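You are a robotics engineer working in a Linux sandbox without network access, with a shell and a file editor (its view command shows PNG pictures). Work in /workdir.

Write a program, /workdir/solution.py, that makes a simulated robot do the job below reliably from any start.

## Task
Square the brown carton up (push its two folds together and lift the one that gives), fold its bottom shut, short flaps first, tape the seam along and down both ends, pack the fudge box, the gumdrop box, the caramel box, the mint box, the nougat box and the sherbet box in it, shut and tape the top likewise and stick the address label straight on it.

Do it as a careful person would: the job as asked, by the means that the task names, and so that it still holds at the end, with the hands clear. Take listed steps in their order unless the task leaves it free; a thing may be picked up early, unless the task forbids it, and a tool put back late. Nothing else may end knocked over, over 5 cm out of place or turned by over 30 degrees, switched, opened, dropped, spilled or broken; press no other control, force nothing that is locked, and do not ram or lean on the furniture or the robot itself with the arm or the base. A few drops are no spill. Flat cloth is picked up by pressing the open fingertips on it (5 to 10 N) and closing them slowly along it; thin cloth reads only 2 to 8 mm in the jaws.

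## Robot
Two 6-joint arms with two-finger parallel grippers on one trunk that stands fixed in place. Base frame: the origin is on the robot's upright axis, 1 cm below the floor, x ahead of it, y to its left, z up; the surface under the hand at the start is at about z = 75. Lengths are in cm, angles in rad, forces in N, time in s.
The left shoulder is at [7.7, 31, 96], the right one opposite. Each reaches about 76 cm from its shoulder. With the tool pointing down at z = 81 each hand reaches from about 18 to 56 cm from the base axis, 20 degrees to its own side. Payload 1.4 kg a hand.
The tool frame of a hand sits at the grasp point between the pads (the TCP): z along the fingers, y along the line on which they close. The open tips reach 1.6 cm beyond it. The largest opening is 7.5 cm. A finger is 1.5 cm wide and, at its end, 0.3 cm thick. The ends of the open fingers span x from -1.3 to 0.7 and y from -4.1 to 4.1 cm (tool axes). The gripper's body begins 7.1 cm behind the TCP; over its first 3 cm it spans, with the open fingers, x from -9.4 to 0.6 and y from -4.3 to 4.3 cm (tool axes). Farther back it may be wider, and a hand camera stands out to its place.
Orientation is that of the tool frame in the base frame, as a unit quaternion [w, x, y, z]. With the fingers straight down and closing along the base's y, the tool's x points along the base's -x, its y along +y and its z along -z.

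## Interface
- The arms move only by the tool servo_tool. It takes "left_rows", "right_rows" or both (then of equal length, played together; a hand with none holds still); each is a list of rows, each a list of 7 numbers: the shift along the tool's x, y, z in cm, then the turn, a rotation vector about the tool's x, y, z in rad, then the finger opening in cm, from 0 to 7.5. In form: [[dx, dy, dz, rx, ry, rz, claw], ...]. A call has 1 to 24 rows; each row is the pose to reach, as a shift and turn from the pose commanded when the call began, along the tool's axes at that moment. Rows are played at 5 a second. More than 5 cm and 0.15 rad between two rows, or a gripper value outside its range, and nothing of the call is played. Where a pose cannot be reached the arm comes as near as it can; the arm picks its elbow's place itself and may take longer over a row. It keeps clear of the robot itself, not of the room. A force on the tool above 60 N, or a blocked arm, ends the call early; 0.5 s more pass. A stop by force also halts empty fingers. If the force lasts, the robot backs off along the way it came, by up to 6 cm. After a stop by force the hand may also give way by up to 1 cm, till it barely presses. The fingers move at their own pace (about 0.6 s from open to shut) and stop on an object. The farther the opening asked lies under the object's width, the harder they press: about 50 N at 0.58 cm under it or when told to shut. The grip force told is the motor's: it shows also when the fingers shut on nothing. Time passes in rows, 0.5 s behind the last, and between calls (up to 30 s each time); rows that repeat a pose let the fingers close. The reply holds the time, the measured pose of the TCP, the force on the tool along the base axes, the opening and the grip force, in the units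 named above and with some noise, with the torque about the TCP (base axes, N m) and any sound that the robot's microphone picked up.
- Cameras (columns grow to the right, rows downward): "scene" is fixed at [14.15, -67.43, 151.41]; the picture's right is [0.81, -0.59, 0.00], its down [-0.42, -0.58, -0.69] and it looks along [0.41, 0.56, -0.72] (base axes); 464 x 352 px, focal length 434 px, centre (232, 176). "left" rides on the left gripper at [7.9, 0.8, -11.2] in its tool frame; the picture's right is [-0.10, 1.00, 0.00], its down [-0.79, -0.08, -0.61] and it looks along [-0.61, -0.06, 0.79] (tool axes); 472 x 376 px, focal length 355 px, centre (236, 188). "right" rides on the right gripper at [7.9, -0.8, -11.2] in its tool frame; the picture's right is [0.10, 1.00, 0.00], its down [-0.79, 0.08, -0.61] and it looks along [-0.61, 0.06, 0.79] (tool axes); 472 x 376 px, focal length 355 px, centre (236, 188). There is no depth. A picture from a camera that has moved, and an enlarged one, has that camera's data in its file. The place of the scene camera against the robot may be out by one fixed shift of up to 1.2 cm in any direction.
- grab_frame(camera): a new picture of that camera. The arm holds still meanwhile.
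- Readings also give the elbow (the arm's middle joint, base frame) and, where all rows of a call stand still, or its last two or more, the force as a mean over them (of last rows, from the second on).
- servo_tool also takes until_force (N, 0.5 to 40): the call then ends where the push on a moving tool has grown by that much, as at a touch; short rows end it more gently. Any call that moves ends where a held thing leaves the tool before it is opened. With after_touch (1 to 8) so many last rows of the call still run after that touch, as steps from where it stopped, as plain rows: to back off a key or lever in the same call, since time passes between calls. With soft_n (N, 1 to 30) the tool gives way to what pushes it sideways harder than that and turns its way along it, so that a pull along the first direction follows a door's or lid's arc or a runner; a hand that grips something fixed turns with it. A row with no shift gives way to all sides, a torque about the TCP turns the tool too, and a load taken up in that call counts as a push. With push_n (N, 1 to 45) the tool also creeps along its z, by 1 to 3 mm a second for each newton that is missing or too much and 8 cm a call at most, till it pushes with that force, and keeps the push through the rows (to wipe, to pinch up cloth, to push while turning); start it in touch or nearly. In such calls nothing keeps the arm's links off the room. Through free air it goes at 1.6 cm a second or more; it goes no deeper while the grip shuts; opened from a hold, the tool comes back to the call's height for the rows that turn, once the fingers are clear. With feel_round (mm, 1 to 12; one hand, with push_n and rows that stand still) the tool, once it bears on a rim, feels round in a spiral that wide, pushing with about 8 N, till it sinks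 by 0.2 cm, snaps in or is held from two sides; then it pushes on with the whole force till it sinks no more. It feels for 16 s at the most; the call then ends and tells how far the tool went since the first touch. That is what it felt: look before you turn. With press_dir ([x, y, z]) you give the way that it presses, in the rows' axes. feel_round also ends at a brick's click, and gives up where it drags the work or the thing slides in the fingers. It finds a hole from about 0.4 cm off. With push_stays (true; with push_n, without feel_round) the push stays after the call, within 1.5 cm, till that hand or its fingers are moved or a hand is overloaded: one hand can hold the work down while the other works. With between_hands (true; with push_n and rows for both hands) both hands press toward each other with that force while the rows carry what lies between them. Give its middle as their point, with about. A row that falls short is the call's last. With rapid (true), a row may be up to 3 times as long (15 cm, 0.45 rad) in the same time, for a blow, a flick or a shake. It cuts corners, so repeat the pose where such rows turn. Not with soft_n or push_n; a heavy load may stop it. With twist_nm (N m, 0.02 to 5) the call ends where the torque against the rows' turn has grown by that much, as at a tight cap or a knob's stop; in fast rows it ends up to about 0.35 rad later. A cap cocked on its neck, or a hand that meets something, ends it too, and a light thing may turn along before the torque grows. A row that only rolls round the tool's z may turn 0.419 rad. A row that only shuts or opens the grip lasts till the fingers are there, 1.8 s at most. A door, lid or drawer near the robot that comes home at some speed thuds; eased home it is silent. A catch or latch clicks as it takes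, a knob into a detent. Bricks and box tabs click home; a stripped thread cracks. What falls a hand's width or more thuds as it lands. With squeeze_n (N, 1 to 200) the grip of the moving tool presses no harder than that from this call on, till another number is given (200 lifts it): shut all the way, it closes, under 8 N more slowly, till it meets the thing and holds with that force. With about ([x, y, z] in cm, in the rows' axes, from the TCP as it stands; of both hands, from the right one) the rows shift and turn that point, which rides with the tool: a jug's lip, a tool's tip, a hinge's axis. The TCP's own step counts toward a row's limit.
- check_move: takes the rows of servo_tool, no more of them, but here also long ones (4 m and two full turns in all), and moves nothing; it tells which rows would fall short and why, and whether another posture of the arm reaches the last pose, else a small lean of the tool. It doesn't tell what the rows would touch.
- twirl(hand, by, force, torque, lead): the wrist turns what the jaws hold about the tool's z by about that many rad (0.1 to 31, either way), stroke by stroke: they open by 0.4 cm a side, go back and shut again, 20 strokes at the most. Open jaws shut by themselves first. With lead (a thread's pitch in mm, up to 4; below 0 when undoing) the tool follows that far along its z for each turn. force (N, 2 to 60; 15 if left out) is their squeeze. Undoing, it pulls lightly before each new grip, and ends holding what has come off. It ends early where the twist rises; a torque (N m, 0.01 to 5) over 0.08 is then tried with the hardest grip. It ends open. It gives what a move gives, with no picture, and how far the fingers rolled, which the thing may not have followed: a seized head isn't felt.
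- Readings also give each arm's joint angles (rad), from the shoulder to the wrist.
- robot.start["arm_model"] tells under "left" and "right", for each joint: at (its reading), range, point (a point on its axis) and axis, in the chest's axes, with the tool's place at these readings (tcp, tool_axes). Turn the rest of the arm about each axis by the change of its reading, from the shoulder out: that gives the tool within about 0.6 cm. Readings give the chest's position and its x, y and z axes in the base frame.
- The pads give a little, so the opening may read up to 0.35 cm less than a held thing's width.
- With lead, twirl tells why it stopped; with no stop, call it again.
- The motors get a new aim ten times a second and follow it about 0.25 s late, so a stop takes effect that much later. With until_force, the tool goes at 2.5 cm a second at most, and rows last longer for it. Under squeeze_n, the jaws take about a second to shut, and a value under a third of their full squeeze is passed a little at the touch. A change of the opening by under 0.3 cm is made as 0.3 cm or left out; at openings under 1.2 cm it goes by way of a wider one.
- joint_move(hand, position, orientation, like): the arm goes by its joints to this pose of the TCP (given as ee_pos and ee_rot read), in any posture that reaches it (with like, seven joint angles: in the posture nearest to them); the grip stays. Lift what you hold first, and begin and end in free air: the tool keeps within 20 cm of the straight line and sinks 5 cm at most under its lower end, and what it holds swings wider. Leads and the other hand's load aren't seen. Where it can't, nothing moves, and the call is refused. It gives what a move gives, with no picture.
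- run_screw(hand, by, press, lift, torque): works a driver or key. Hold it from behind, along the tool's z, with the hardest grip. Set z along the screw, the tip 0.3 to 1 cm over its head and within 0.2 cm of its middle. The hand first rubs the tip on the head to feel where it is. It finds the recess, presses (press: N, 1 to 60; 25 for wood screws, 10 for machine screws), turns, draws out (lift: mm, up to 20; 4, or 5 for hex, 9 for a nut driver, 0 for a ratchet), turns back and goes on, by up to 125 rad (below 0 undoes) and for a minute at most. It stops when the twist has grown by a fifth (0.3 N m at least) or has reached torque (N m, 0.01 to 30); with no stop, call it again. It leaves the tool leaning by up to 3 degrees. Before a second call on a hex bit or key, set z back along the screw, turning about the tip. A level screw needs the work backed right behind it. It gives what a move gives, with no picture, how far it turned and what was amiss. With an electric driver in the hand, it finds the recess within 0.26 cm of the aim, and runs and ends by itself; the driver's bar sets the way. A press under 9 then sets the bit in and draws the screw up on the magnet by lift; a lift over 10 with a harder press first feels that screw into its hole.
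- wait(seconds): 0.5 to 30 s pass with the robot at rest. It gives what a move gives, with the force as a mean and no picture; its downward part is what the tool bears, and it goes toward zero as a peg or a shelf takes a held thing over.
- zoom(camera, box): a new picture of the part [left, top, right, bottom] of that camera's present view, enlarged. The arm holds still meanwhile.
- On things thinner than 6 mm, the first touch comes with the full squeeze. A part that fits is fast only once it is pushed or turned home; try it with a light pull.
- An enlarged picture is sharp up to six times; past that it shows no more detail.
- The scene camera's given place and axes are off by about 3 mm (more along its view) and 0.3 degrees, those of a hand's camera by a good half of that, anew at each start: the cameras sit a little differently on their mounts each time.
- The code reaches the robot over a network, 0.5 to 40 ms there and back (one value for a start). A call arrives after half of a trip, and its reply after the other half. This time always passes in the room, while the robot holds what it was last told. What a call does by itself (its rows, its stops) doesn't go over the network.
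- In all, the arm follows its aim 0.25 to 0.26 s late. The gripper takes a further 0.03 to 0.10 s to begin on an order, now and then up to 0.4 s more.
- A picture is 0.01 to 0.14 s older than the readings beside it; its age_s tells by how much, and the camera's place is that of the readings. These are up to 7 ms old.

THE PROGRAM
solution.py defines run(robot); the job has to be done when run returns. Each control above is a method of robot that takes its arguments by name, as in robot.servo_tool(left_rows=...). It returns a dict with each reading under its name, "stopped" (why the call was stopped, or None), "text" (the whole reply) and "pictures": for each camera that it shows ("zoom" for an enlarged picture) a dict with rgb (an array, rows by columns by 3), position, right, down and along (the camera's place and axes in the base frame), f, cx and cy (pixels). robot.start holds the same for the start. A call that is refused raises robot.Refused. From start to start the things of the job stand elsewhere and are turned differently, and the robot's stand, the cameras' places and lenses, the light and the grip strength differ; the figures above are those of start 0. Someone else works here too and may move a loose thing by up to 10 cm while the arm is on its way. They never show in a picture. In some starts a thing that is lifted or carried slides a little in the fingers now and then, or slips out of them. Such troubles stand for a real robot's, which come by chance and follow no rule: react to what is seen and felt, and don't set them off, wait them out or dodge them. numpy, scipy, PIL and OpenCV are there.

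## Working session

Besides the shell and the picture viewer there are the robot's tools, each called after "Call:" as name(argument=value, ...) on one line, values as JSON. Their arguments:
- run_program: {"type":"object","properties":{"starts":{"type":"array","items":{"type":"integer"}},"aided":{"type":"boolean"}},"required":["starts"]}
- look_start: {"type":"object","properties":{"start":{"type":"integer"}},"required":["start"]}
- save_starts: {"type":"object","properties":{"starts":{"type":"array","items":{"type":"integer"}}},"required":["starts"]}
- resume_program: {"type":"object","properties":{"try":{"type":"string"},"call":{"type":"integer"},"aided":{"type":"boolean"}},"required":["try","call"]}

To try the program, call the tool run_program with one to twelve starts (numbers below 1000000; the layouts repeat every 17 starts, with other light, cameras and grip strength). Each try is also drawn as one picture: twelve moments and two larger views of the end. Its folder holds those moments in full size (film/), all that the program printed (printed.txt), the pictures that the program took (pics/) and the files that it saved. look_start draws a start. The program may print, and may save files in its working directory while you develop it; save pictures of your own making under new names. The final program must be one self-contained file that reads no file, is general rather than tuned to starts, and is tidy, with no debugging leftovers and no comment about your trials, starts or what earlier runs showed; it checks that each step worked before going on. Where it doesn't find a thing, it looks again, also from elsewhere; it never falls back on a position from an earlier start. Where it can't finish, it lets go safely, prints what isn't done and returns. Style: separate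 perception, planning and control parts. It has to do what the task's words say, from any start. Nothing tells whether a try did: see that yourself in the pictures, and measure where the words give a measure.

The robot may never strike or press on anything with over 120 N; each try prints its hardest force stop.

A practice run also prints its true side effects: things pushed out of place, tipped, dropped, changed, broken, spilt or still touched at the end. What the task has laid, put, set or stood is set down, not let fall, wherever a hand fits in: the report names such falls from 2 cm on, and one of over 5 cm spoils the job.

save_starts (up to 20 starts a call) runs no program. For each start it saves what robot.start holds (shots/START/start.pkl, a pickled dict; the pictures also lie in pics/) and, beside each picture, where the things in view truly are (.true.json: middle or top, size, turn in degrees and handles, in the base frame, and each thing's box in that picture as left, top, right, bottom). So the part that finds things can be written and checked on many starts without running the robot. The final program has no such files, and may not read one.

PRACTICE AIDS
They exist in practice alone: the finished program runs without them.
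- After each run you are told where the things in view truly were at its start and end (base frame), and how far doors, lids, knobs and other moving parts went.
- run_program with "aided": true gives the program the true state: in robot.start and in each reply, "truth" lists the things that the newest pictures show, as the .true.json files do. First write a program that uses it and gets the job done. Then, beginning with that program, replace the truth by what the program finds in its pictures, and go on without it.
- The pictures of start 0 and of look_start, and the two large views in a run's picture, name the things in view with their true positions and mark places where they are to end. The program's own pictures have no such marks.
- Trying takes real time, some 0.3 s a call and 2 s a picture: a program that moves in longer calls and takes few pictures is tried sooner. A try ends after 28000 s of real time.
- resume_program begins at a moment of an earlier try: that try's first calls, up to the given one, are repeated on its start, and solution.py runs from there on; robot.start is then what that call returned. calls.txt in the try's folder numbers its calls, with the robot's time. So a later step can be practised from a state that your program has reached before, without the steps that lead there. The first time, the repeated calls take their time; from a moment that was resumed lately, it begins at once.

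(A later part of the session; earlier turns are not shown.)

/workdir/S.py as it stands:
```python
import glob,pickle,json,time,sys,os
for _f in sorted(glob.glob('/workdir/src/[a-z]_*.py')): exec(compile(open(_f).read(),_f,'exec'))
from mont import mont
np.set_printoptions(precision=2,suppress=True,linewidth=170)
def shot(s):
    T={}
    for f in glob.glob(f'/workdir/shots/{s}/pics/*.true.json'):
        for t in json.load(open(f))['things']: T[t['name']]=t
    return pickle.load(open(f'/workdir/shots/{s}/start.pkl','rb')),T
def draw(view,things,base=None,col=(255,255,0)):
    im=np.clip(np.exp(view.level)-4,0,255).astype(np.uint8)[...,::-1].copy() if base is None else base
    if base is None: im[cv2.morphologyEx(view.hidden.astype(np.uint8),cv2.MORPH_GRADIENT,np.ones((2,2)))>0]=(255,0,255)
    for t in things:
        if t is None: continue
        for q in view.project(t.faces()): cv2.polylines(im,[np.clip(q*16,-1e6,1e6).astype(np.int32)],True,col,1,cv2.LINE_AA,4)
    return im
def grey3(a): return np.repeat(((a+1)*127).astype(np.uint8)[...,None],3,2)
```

```bash
cd /workdir && ./build && cat dev.json && wc -l src/*.py solution.py && cat tmp/dry_more.py | head -80
```

```text
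{}
   163 src/a_geometry.py
   146 src/b_arm.py
   270 src/c_things.py
   234 src/d_vision.py
   100 src/d_w_calib.py
   251 src/e_find.py
   174 src/f_planning.py
   577 src/g_plans.py
   232 src/h_control.py
   282 src/i_eyes.py
  1103 src/j_job.py
   166 src/z_dev.py
  3698 solution.py
  7396 total
_ro=Taper.roller
def _roller(s):
    r=_ro(s)
    if r[0]>10: r[0]=13.5 if len(s.dev.setdefault('n',[]))%9<5 else 10
    return r
def _roller(s):
    r=_ro(s); fr=sys._getframe(1)
    if fr.f_code.co_name=='tape_first_half': r[0]=11 if 'edge' in fr.f_locals else 13.5
    return r
Taper.roller=_roller
def _cb(s):
    if not s.glance('left',np.mean([b.place for b in s.place.boxes.values()],0),(38,55),steepness=55): OUT.append('noview boxes')
Eyes.check_boxes=_cb
_hd=Worker.hold_down; _lo=Worker.lift_off
def _hold(s,h,t,*a): s.dev['held'+h]=t; _hd(s,h,t,*a)
def _lift(s,h,height):
    t=s.dev.pop('held'+h,None)
    if t is not None: s.hands.move(**{h:t})
    _lo(s,h,height)
Worker.hold_down=_hold; Worker.lift_off=_lift
_ft=Hands.fingertip
def _tip(s,h):
    fr=sys._getframe(1); L={**sys._getframe(2).f_locals,**fr.f_locals}
    return L['targets'][h] if 'targets' in L else _ft(s,h)
Hands.fingertip=_tip
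def _gg(s,h,w,*a): s.grip(**{h:w}); return True
Hands.grip_gently=_gg
def _lr(s,g):
    if not s.glance("left",apply(s.hands.tool("right")@inverse(g),Gun.ROLLER-2*X),(26,40),[],0,s.place.carton.way(-1,0,.2)): OUT.append("noview roller")
    return np.zeros(3)
Eyes.look_at_roller=_lr
```

```bash
cd /workdir && export PYTHONPATH=$PYTHONPATH:.:tmp OMP_NUM_THREADS=1 OPENBLAS_NUM_THREADS=1; (time python dry.py 0 1 2 3 4 5 6 7 8 > tmp/dryA.txt 2>&1) & (python dry.py 9 10 11 12 13 14 15 16 > tmp/dryB.txt 2>&1); wait; cut -c1-220 tmp/dryA.txt | tail -30; cut -c1-220 tmp/dryB.txt | tail -30
```

```text
0 (45,-16,-48) 4s real; FAILED make room for the carton TypeError("float() argument must be a string or a real number, not 'tuple'") rows:140 < send:118 < play:114 < grip:147 < g:97
1 (44,-14,-44) 3s real; FAILED make room for the carton TypeError("float() argument must be a string or a real number, not 'tuple'") rows:140 < send:118 < play:114 < grip:147 < g:97
2 (40,-5,-41) 4s real; FAILED make room for the carton TypeError("float() argument must be a string or a real number, not 'tuple'") rows:140 < send:118 < play:114 < grip:147 < g:97
3 (42,-6,-40) 4s real; FAILED make room for the carton TypeError("float() argument must be a string or a real number, not 'tuple'") rows:140 < send:118 < play:114 < grip:147 < g:97
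4 (42,-6,-40) 4s real; FAILED make room for the carton TypeError("float() argument must be a string or a real number, not 'tuple'") rows:140 < send:118 < play:114 < grip:147 < g:97
5 (42,-6,-41) 4s real; FAILED make room for the carton TypeError("float() argument must be a string or a real number, not 'tuple'") rows:140 < send:118 < play:114 < grip:147 < g:97
6 (42,-6,-39) 3s real; FAILED make room for the carton TypeError("float() argument must be a string or a real number, not 'tuple'") rows:140 < send:118 < play:114 < grip:147 < g:97
7 (42,-6,-40) 3s real; FAILED make room for the carton TypeError("float() argument must be a string or a real number, not 'tuple'") rows:140 < send:118 < play:114 < grip:147 < g:97
8 (42,-6,-40) 2s real; FAILED make room for the carton TypeError("float() argument must be a string or a real number, not 'tuple'") rows:140 < send:118 < play:114 < grip:147 < g:97
9 (45,-11,-41) 4s real; FAILED make room for the carton TypeError("float() argument must be a string or a real number, not 'tuple'") rows:140 < send:118 < play:114 < grip:147 < g:97
10 (45,-12,-47) 3s real; FAILED make room for the carton TypeError("float() argument must be a string or a real number, not 'tuple'") rows:140 < send:118 < play:114 < grip:147 < g:97
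11 (41,-6,-42) 3s real; FAILED make room for the carton TypeError("float() argument must be a string or a real number, not 'tuple'") rows:140 < send:118 < play:114 < grip:147 < g:97
12 (42,-6,-40) 4s real; FAILED make room for the carton TypeError("float() argument must be a string or a real number, not 'tuple'") rows:140 < send:118 < play:114 < grip:147 < g:97
13 (42,-6,-41) 4s real; FAILED make room for the carton TypeError("float() argument must be a string or a real number, not 'tuple'") rows:140 < send:118 < play:114 < grip:147 < g:97
14 (45,-12,-44) 3s real; FAILED make room for the carton TypeError("float() argument must be a string or a real number, not 'tuple'") rows:140 < send:118 < play:114 < grip:147 < g:97
15 (41,-6,-42) 4s real; FAILED make room for the carton TypeError("float() argument must be a string or a real number, not 'tuple'") rows:140 < send:118 < play:114 < grip:147 < g:97
16 (43,-8,-40) 4s real; FAILED make room for the carton TypeError("float() argument must be a string or a real number, not 'tuple'") rows:140 < send:118 < play:114 < grip:147 < g:97
real	0m16.692s
user	0m16.730s
sys	0m0.694s
```

```bash
cd /workdir && ./show grip_gently close_on_card keeps_hold pick_box; cat dry.py
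```

```text
# h_control.py
    def grip_gently(self, hand, widths, enough=GENTLE + 0.3, trials=3):
        """Take hold of thin card whose width is in about this range; gives whether the fingers met it."""
        start = min(OPEN - 0.4, max(widths) + 0.8)
        for trial in range(trials + 1):
            start = self.close_on_card(hand, start, min(widths) - 0.6, enough)
            if not start:
                return False
            if trial == trials or self.keeps_hold(hand, enough - 0.7):
                self.grip(max(GENTLE, self.squeeze(hand) - 3), **{hand: 0})
                return True
# h_control.py
    def close_on_card(self, hand, start, least, enough):
        """The jaws close by steps of 0.3 cm, and a whole step into the card would crush it.

        So single steps are taken from ever narrower openings, till one squeezes enough. Gives where that step began.
        """
        while start > least:
            self.gap[hand] = start
            with heedless_of_slips():
                self.send({hand: [self.sent[hand]] * 2}, gaps=[start + 0.4, start])
            before = self.opening(hand)
            start = min(start, before + 0.02)
            with heedless_of_slips():
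                self.grip(**{hand: before - 0.21})
            if self.squeeze(hand) > enough:
                return start
            stepped = before - self.opening(hand) > 0.06
            start -= np.clip(stepped * (enough + 0.7 - self.squeeze(hand)) / 38, 0.03, 0.1)
        return None
# h_control.py
    def keeps_hold(self, hand, enough):
        """Lift a little. A thing that was gripped askew settles between the pads, and is then put down again."""
        order = self.order[hand]
        with heedless_of_slips():
            self.play({hand: list(shift(z=[0.6, 1.2, 1.8, 1.8]) @ order)})
            if self.squeeze(hand) > enough:
                return True
        with heedless_of_slips():
            self.play({hand: [order] * 2})
        return False
"""kinematic dry run with perfect perception: dry.py [layouts] (from=step)"""
from tmp.g2 import *
import S, traceback
from fake import Fake
from multiprocessing import Pool
S.lag=S.dbg=S.tc=S.tips=lambda *a,**k:""; OUT=[]; S.print=lambda *a,**k:OUT.append(' '.join(map(str,a))) if str(a[0]).startswith(('Trying','!')) else None
class V:
    def __init__(s,F): s.frame=F
Eyes.view=lambda s,cam,box=None:V(s.hands.tool(cam)@hand_camera(cam))
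Eyes.still_there=lambda *a:True
def lac(s,hands=HANDS,**k):
    c=s.place.carton; v=[]
    for h in hands:
        if not s.hands.busy(h) and s.hands.load[h] is None: v+=s.glance(h,c.faces().reshape(-1,3).mean(0),(36,52),v) or OUT.append('noview') or []
    return c
Eyes.look_at_carton=lac; Eyes.look_at_rolled_carton=lambda s,c:None
def lf(s,thing,find,hands,height):
    v=[]
    for h in hands: v+=s.glance(h,thing.faces().reshape(-1,3).mean(0),np.add((18,30),height),v,steepness=30) or s.glance(h,thing.faces().reshape(-1,3).mean(0),np.add((28,45),height),v,steepness=30)
    if not v: OUT.append('noview '+type(thing).__name__)
    return thing
Eyes.look_for=lf
Eyes.close_up=lambda *a:None
S.find_laid_label=lambda e,v:e if len(v)>1 else OUT.append('noview laid') or e
S.tape_depths=lambda c,v:np.ones(1) if len(v)>2 else OUT.append('noview tape') or np.ones(1)
exec(open('/workdir/tmp/dry_more.py').read())
_op=Hands.opening
def opening(s,h):
    fr=sys._getframe(1); n=fr.f_code.co_name
    return fr.f_locals['box'].size[1] if 'box' in fr.f_locals else 2.1 if 'gun' in n else .3 if n=='pinch' else _op(s,h)
Hands.opening=opening
def one(n):
    del OUT[:]; R=Fake(n%17); J=S.JOB=Job(R); P=workplace(n); M=[m for m in sorted(glob.glob('/workdir/runs/*/mark0.pkl')) if int(m.split('start')[1].split('/')[0])%17==n and m.split('/')[3]>'074']
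    if M: K=restore(M[-1])[0]; P=K.place; J.hands.arm=K.hands.arm; OUT.append('real')
    J.place.__dict__.update(P.__dict__); J.eyes.overview=V(pose(R.start['pictures']['scene']['position'])); J.dev={}; t0=time.time(); what=''
    try:
        for h in HANDS: J.hands.travel(h,REST[h],Room(84))
        J.eyes.survey=lambda:None
        for i,(what,step) in enumerate(J.steps()): step()
    except Exception as e: OUT.append(f'FAILED {what} {e!r} '+' < '.join(f'{f.name}:{f.lineno}' for f in traceback.extract_tb(e.__traceback__)[::-1][:5])); J.hands.robot=None; del J.eyes.survey; J.eyes.overview=None; save(f'tmp/dry/fail{n}.pkl',J)
    return f'{n} {f(J.spot) if J.spot else ""} {time.time()-t0:.0f}s '+'; '.join(dict.fromkeys(OUT)).replace('Trying again: ','~')
if __name__=='__main__':
    for o in Pool(2).imap(one,[int(a) for a in sys.argv[1:]] or range(17)): print(o,flush=True)
```

```bash
cd /workdir && export PYTHONPATH=$PYTHONPATH:.:tmp OMP_NUM_THREADS=1 OPENBLAS_NUM_THREADS=1; sed -i 's/def _gg(s,h,w,\*a): s.grip(\*\*{h:w}); return True/def _gg(s,h,w,*a,**k): s.grip(**{h:float(np.mean(w))}); return True/' tmp/dry_more.py; grep -n "_gg" tmp/dry_more.py; time python dry.py > tmp/dryA.txt 2>&1; cut -c1-250 tmp/dryA.txt | tail -30
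```

```text
26:def _gg(s,h,w,*a,**k): s.grip(**{h:float(np.mean(w))}); return True
27:Hands.grip_gently=_gg
Still running in the background as job /tmp/bash_jobs.1000/5cc0bb5162ee (pid 31023).
```

```bash
cd /workdir; cat /tmp/bash_jobs.1000/5cc0bb5162ee/rc 2>/dev/null; cut -c1-250 tmp/dryA.txt | tail -30; ps aux | grep dry.py | head
```

```text
0
0 (45,-16,-48) 49s real; ~the roller has slipped off the edge; ~there is no way to push the gun within reach; noview; ~no clear route for the arm; FAILED tape the bottom Trouble('no clear route for the arm') plan_route:95 < travel:218 < g:97 < lay_st
1 (44,-14,-44) 206s real; ~the roller has slipped off the edge; ~there is no way to push the gun within reach; FAILED tape the bottom NoWay('there is no way to push the gun within reach') plan_nudge:375 < plan_gun_nudge:393 < attempt:270 < until:36 <
2 (40,-5,-41) 113s real; ~the roller has slipped off the edge; ~there is no way to push the gun within reach; FAILED tape the bottom NoWay('there is no way to push the gun within reach') plan_nudge:375 < plan_gun_nudge:393 < attempt:270 < until:36 < 
3 (42,-6,-40) 72s real; ~the roller has slipped off the edge; ~there is no way to push the gun within reach; noview; ~no clear route for the arm; FAILED tape the bottom Trouble('no clear route for the arm') plan_route:95 < travel:218 < g:97 < lay_str
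4 (42,-6,-40) 47s real; ~the roller has slipped off the edge; ~there is no way to push the gun within reach; noview; ~no clear route for the arm; FAILED tape the bottom Trouble('no clear route for the arm') plan_route:95 < travel:218 < g:97 < lay_str
5 (42,-6,-41) 76s real; ~the roller has slipped off the edge; ~there is no way to push the gun within reach; noview; ~no clear route for the arm; FAILED tape the bottom Trouble('no clear route for the arm') plan_route:95 < travel:218 < g:97 < lay_str
6 (42,-6,-39) 99s real; ~the roller has slipped off the edge; ~there is no way to push the gun within reach; noview; ~no clear route for the arm; FAILED tape the bottom Trouble('no clear route for the arm') plan_route:95 < travel:218 < g:97 < lay_str
7 (42,-6,-40) 88s real; ~the roller has slipped off the edge; ~there is no way to push the gun within reach; noview; ~no clear route for the arm; FAILED tape the bottom Trouble('no clear route for the arm') plan_route:95 < travel:218 < g:97 < lay_str
8 (42,-6,-40) 60s real; ~the roller has slipped off the edge; ~there is no way to push the gun within reach; noview; ~no clear route for the arm; FAILED tape the bottom Trouble('no clear route for the arm') plan_route:95 < travel:218 < g:97 < lay_str
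9 (45,-11,-41) 51s real; ~the roller has slipped off the edge; ~there is no way to push the gun within reach; noview; ~no clear route for the arm; FAILED tape the bottom Trouble('no clear route for the arm') plan_route:95 < travel:218 < g:97 < lay_st
10 (45,-12,-47) 110s real; ~the roller has slipped off the edge; ~there is no way to push the gun within reach; FAILED tape the bottom NoWay('there is no way to push the gun within reach') plan_nudge:375 < plan_gun_nudge:393 < attempt:270 < until:36 
11 (41,-6,-42) 64s real; ~the roller has slipped off the edge; ~there is no way to push the gun within reach; noview; ~no clear route for the arm; FAILED tape the bottom Trouble('no clear route for the arm') plan_route:95 < travel:218 < g:97 < lay_st
12 (42,-6,-40) 84s real; ~the roller has slipped off the edge; ~there is no way to push the gun within reach; FAILED tape the bottom NoWay('there is no way to push the gun within reach') plan_nudge:375 < plan_gun_nudge:393 < attempt:270 < until:36 < 
13 (42,-6,-41) 217s real; ~the roller has slipped off the edge; ~it did not work in several tries; FAILED tape the bottom Trouble('it did not work in several tries') until:43 < fetch_gun:272 < take_gun:282 < <lambda>:312 < <lambda>:48
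14 (45,-12,-44) 46s real; ~the roller has slipped off the edge; ~there is no way to push the gun within reach; noview; ~no clear route for the arm; FAILED tape the bottom Trouble('no clear route for the arm') plan_route:95 < travel:218 < g:97 < lay_s
15 (41,-6,-42) 106s real; ~the roller has slipped off the edge; ~there is no way to push the gun within reach; FAILED tape the bottom NoWay('there is no way to push the gun within reach') plan_nudge:375 < plan_gun_nudge:393 < attempt:270 < until:36 <
16 (43,-8,-40) 57s real; ~the roller has slipped off the edge; ~it did not work in several tries; ~there is no way to push the gun within reach; noview; ~no clear route for the arm; FAILED tape the bottom Trouble('no clear route for the arm') plan_ro
agent    31060  0.0  0.0   4320  2696 ?        S    08:38   0:00 grep dry.py
```

```bash
cd /workdir && grep -n "slipped off the edge" src/*.py; ./show tape_first_half roller
```

```text
src/j_job.py:904:            raise Trouble('the roller has slipped off the edge')
# j_job.py
    def tape_first_half(self):
        hands, carton, radius = self.hands, self.place.carton, Gun.ROLLER_RADIUS
        wall = carton.end + radius
        hold = plan_seam_hold(hands.arm['left'], carton, self.gun_room([(wall, radius, FIRST_DIP), (2, radius, FIRST_DIP)]))
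        self.hold_down('left', hold, 16, OPEN, 7)
        self.place.carton = carton = replace(carton, N=90, F=90)
        self.roll((wall + 2, -TAB, FIRST_DIP))
        self.trim[2] = -0.7 * np.clip(self.roller()[2] + TAB, -1.5, 1.5)
        self.roll((wall + 1, -TAB, FIRST_DIP))
        self.roll((wall, -TAB, FIRST_DIP), (wall, -TAB, FIRST_DIP, -5.5))
        met = self.roller()[0]
        self.roll((wall, 1 - TAB, FIRST_DIP, -5.5, -1), (wall, -0.9, FIRST_DIP, -5.5, -1))
        edge = max(self.roller()[0], met - 0.4) - radius
        self.roll((wall, -0.7, FIRST_DIP, -2.5, -1), (wall, radius, FIRST_DIP, -2.5, -1))
        for up, push in ((0.3, -3), (0.6, -3.3), (1, -3.6), (1.6, -4)):
            if self.roller()[0] > edge + 0.1:
                self.roll((wall, radius + up, FIRST_DIP, push, -1))
        if self.roller()[0] > edge + 0.3:
            raise Trouble('the roller does not get over the edge')
        if self.roller()[0] < edge - 1.8:
            self.roll((edge - 1, radius + 0.3, FIRST_DIP))
        along = min(self.roller()[0], edge - 0.4)
        self.roll((along, radius, FIRST_DIP, -0.7, self.PRESS))
        if self.roller()[2] < -2:
            raise Trouble('the roller has slipped off the edge')
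        for along in np.linspace(along, 2, 3)[1:]:
            self.roll((along, radius, FIRST_DIP, -1.3, self.PRESS))
        self.lift_off('left', 4)
# j_job.py
    def roller(self):
        """The roller's place in the carton's frame, with heights counted from the shut flaps."""
        carton = self.place.carton
        return apply(inverse(carton.frame) @ self.hands.tool('right') @ inverse(self.grasp), Gun.ROLLER) - carton.top * UP
```

```bash
cd /workdir && export PYTHONPATH=$PYTHONPATH:.:tmp OMP_NUM_THREADS=1 OPENBLAS_NUM_THREADS=1; python - <<'E'
s=open('tmp/dry_more.py').read()
s=s.replace("""    if fr.f_code.co_name=='tape_first_half': r[0]=11 if 'edge' in fr.f_locals else 13.5
""","""    if fr.f_code.co_name=='tape_first_half':
        r[0]=11 if 'edge' in fr.f_locals else 13.5
        if 'along' in fr.f_locals: r[2]=1.2
""")
open('tmp/dry_more.py','w').write(s)
E
time timeout 300 python dry.py 0 3 7 14 > tmp/dryA.txt 2>&1; cut -c1-250 tmp/dryA.txt | tail -30; grep -h "roll" runs/119_start18*/log.txt | head -40 | cut -c1-160
```

```text
0 (45,-16,-48) 21s real
3 (42,-6,-40) 19s real
7 (42,-6,-40) 21s real; ~there is no way to bring the label onto the carton
14 (45,-12,-44) 19s real
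   525 seen [0.3 0.  0.5] gun centre [0.3 0.2 0.2] handle [6.4 0.1 0.2] roller [17.9 -0.1  6.2]  T(45.0,-13.7,-48) t0 c88 bb54 fb53 lb95 rb95
   527 start gun centre [ 0.6 -0.   0. ] handle [6.6 0.  0.2] roller [18.2 -0.1 -6. ]  T(45.0,-13.7,-48) t0 c88 bb54 fb53 lb95 rb95
   541 half gun centre [ 0.  -0.2  0.1] handle [ 6.  -0.2  0.2] roller [1.6 0.2 1.2]  T(44.9,-13.8,-48) t0 c88 bb90 fb90 lb95 rb95
   559 end gun centre [ 0.1 -0.5  0.1] handle [ 6.2 -0.7  0.1] roller [-17.7   0.3   8. ]  T(44.8,-13.9,-48) t0 c88 bb90 fb90 lb95 rb95
   582 . roll_over:6 | l tip -12.8 -3.9 14.4 lag 3.8 0.1 5.8 F -12 -0 -0 g0.0/40 | r tip 12.3 -4.2 13.7 lag -4.4 -0.1 1.3 F 13 1 0 g0.0/41
   585 . roll_over:7 | l tip -12.2 14.6 13.2 lag 1.5 -0.3 0.3 F -11 -1 1 g0.0/40 | r tip 11.9 9.4 17.1 lag -6.4 -1.5 -4.3 F 6 -4 8 g0.0/41
   586 . roll_over:9 | l tip -15.3 4.6 12.0 lag -0.1 0.0 0.2 F 2 1 -0 g0.0/40 | r tip 15.1 6.3 17.0 lag 0.3 -1.7 -4.7 F -2 -1 8 g0.0/41
   1101 seen [0.1 0.  0.5] gun centre [0.4 0.1 0.1] handle [6.4 0.1 0. ] roller [18.4  0.2  8. ]  T(46.8,-5.9,-39) t0 c89 bt52 ft53 lt97 rt88
   1103 start gun centre [ 0.6 -0.1 -0. ] handle [ 6.6 -0.1  0. ] roller [18.2 -0.1 -6. ]  T(46.8,-5.9,-39) t0 c89 bt52 ft53 lt97 rt88
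   1117 half gun centre [-0. -0. -0.] handle [ 5.9 -0.1  0. ] roller [1.8 0.1 1.2]  T(46.8,-5.9,-39) t0 c89 bt90 ft90 lt97 rt90
   1137 end gun centre [ 0.3 -0.5 -0.1] handle [ 6.2 -0.6 -0.2] roller [-17.7   0.2   8.1]  T(46.8,-5.9,-39) t0 c89 bt90 ft90 lt97 rt90
   508 seen [-0.1  0.   0.3] gun centre [ 0.2  0.7 -0.3] handle [ 6.2  0.9 -0.5] roller [18.6  0.3  6.8]  T(40.0,-4.8,-41) t0 c88 bb53 fb53 lb98 rb94
   510 start gun centre [ 0.4  0.4 -0.2] handle [ 6.4  0.6 -0.3] roller [18.3  0.  -5.8]  T(40.0,-4.8,-41) t0 c88 bb53 fb53 lb98 rb94
   524 half gun centre [-0.4  0.5 -0.2] handle [ 5.6  0.5 -0.2] roller [1.6 0.1 0.9]  T(40.0,-4.8,-41) t0 c88 bb90 fb90 lb98 rb94
   542 end gun centre [-0.2  0.5 -0.2] handle [ 5.8  0.5 -0.3] roller [-17.7   0.2   7.9]  T(39.9,-4.9,-41) t0 c88 bb90 fb90 lb98 rb94
   565 . roll_over:6 | l tip -12.4 -3.9 14.8 lag 4.6 -0.7 5.3 F -12 0 -0 g0.0/45 | r tip 12.3 -4.1 13.9 lag -4.6 -0.5 1.1 F 13 1 -1 g0.0/46
   568 . roll_over:7 | l tip -8.3 19.5 12.4 lag 2.1 -0.8 1.5 F -12 -2 2 g0.0/45 | r tip 15.0 11.4 12.5 lag -6.3 0.5 0.5 F 7 -7 1 g0.0/45
   569 . roll_over:9 | l tip -15.3 4.5 12.0 lag -0.0 0.1 0.2 F 0 4 -1 g0.0/46 | r tip 15.4 4.5 12.0 lag -0.1 0.1 0.2 F -2 -4 0 g0.0/46
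   1042 seen [0.3 0.  0.4] gun centre [ 0.6  0.5 -0.2] handle [ 6.5  0.7 -0.4] roller [18.6  0.1  8.4]  T(41.2,-4.2,-41) t0 c89 bt52 ft53 lt94 rt88
   1044 start gun centre [ 0.5  0.2 -0.2] handle [ 6.5  0.4 -0.2] roller [17.9 -0.2 -5.5]  T(41.2,-4.2,-41) t0 c89 bt52 ft53 lt94 rt88
   1058 half gun centre [-0.   0.4 -0.2] handle [ 5.9  0.4 -0.2] roller [1.7 0.  1.1]  T(41.2,-4.2,-41) t0 c89 bt90 ft90 lt94 rt90
   1078 end gun centre [ 0.1  0.4 -0.1] handle [ 6.   0.4 -0.2] roller [-17.8   0.3   8. ]  T(41.2,-4.2,-41) t0 c89 bt90 ft90 lt94 rt90
real	0m40.953s
user	1m11.962s
sys	0m7.190s
```

```bash
cd /workdir && ./build && tail -5 solution.py
```

```text
def tips():
    t=true_carton(SPY.fresh); h=JOB.hands
    return ' '.join(str(np.round(h.fingertip(k)[2]-JOB.place.table,1)) for k in HANDS)+' z%.1f'%(apply(JOB.dev['G'],t[0])[2]-JOB.place.table)+' inK '+' '.join(str(np.round(true_carton.R.T@(apply(inverse(JOB.dev['G']),h.fingertip(k))-t[0]),1)) for k in HANDS)
```

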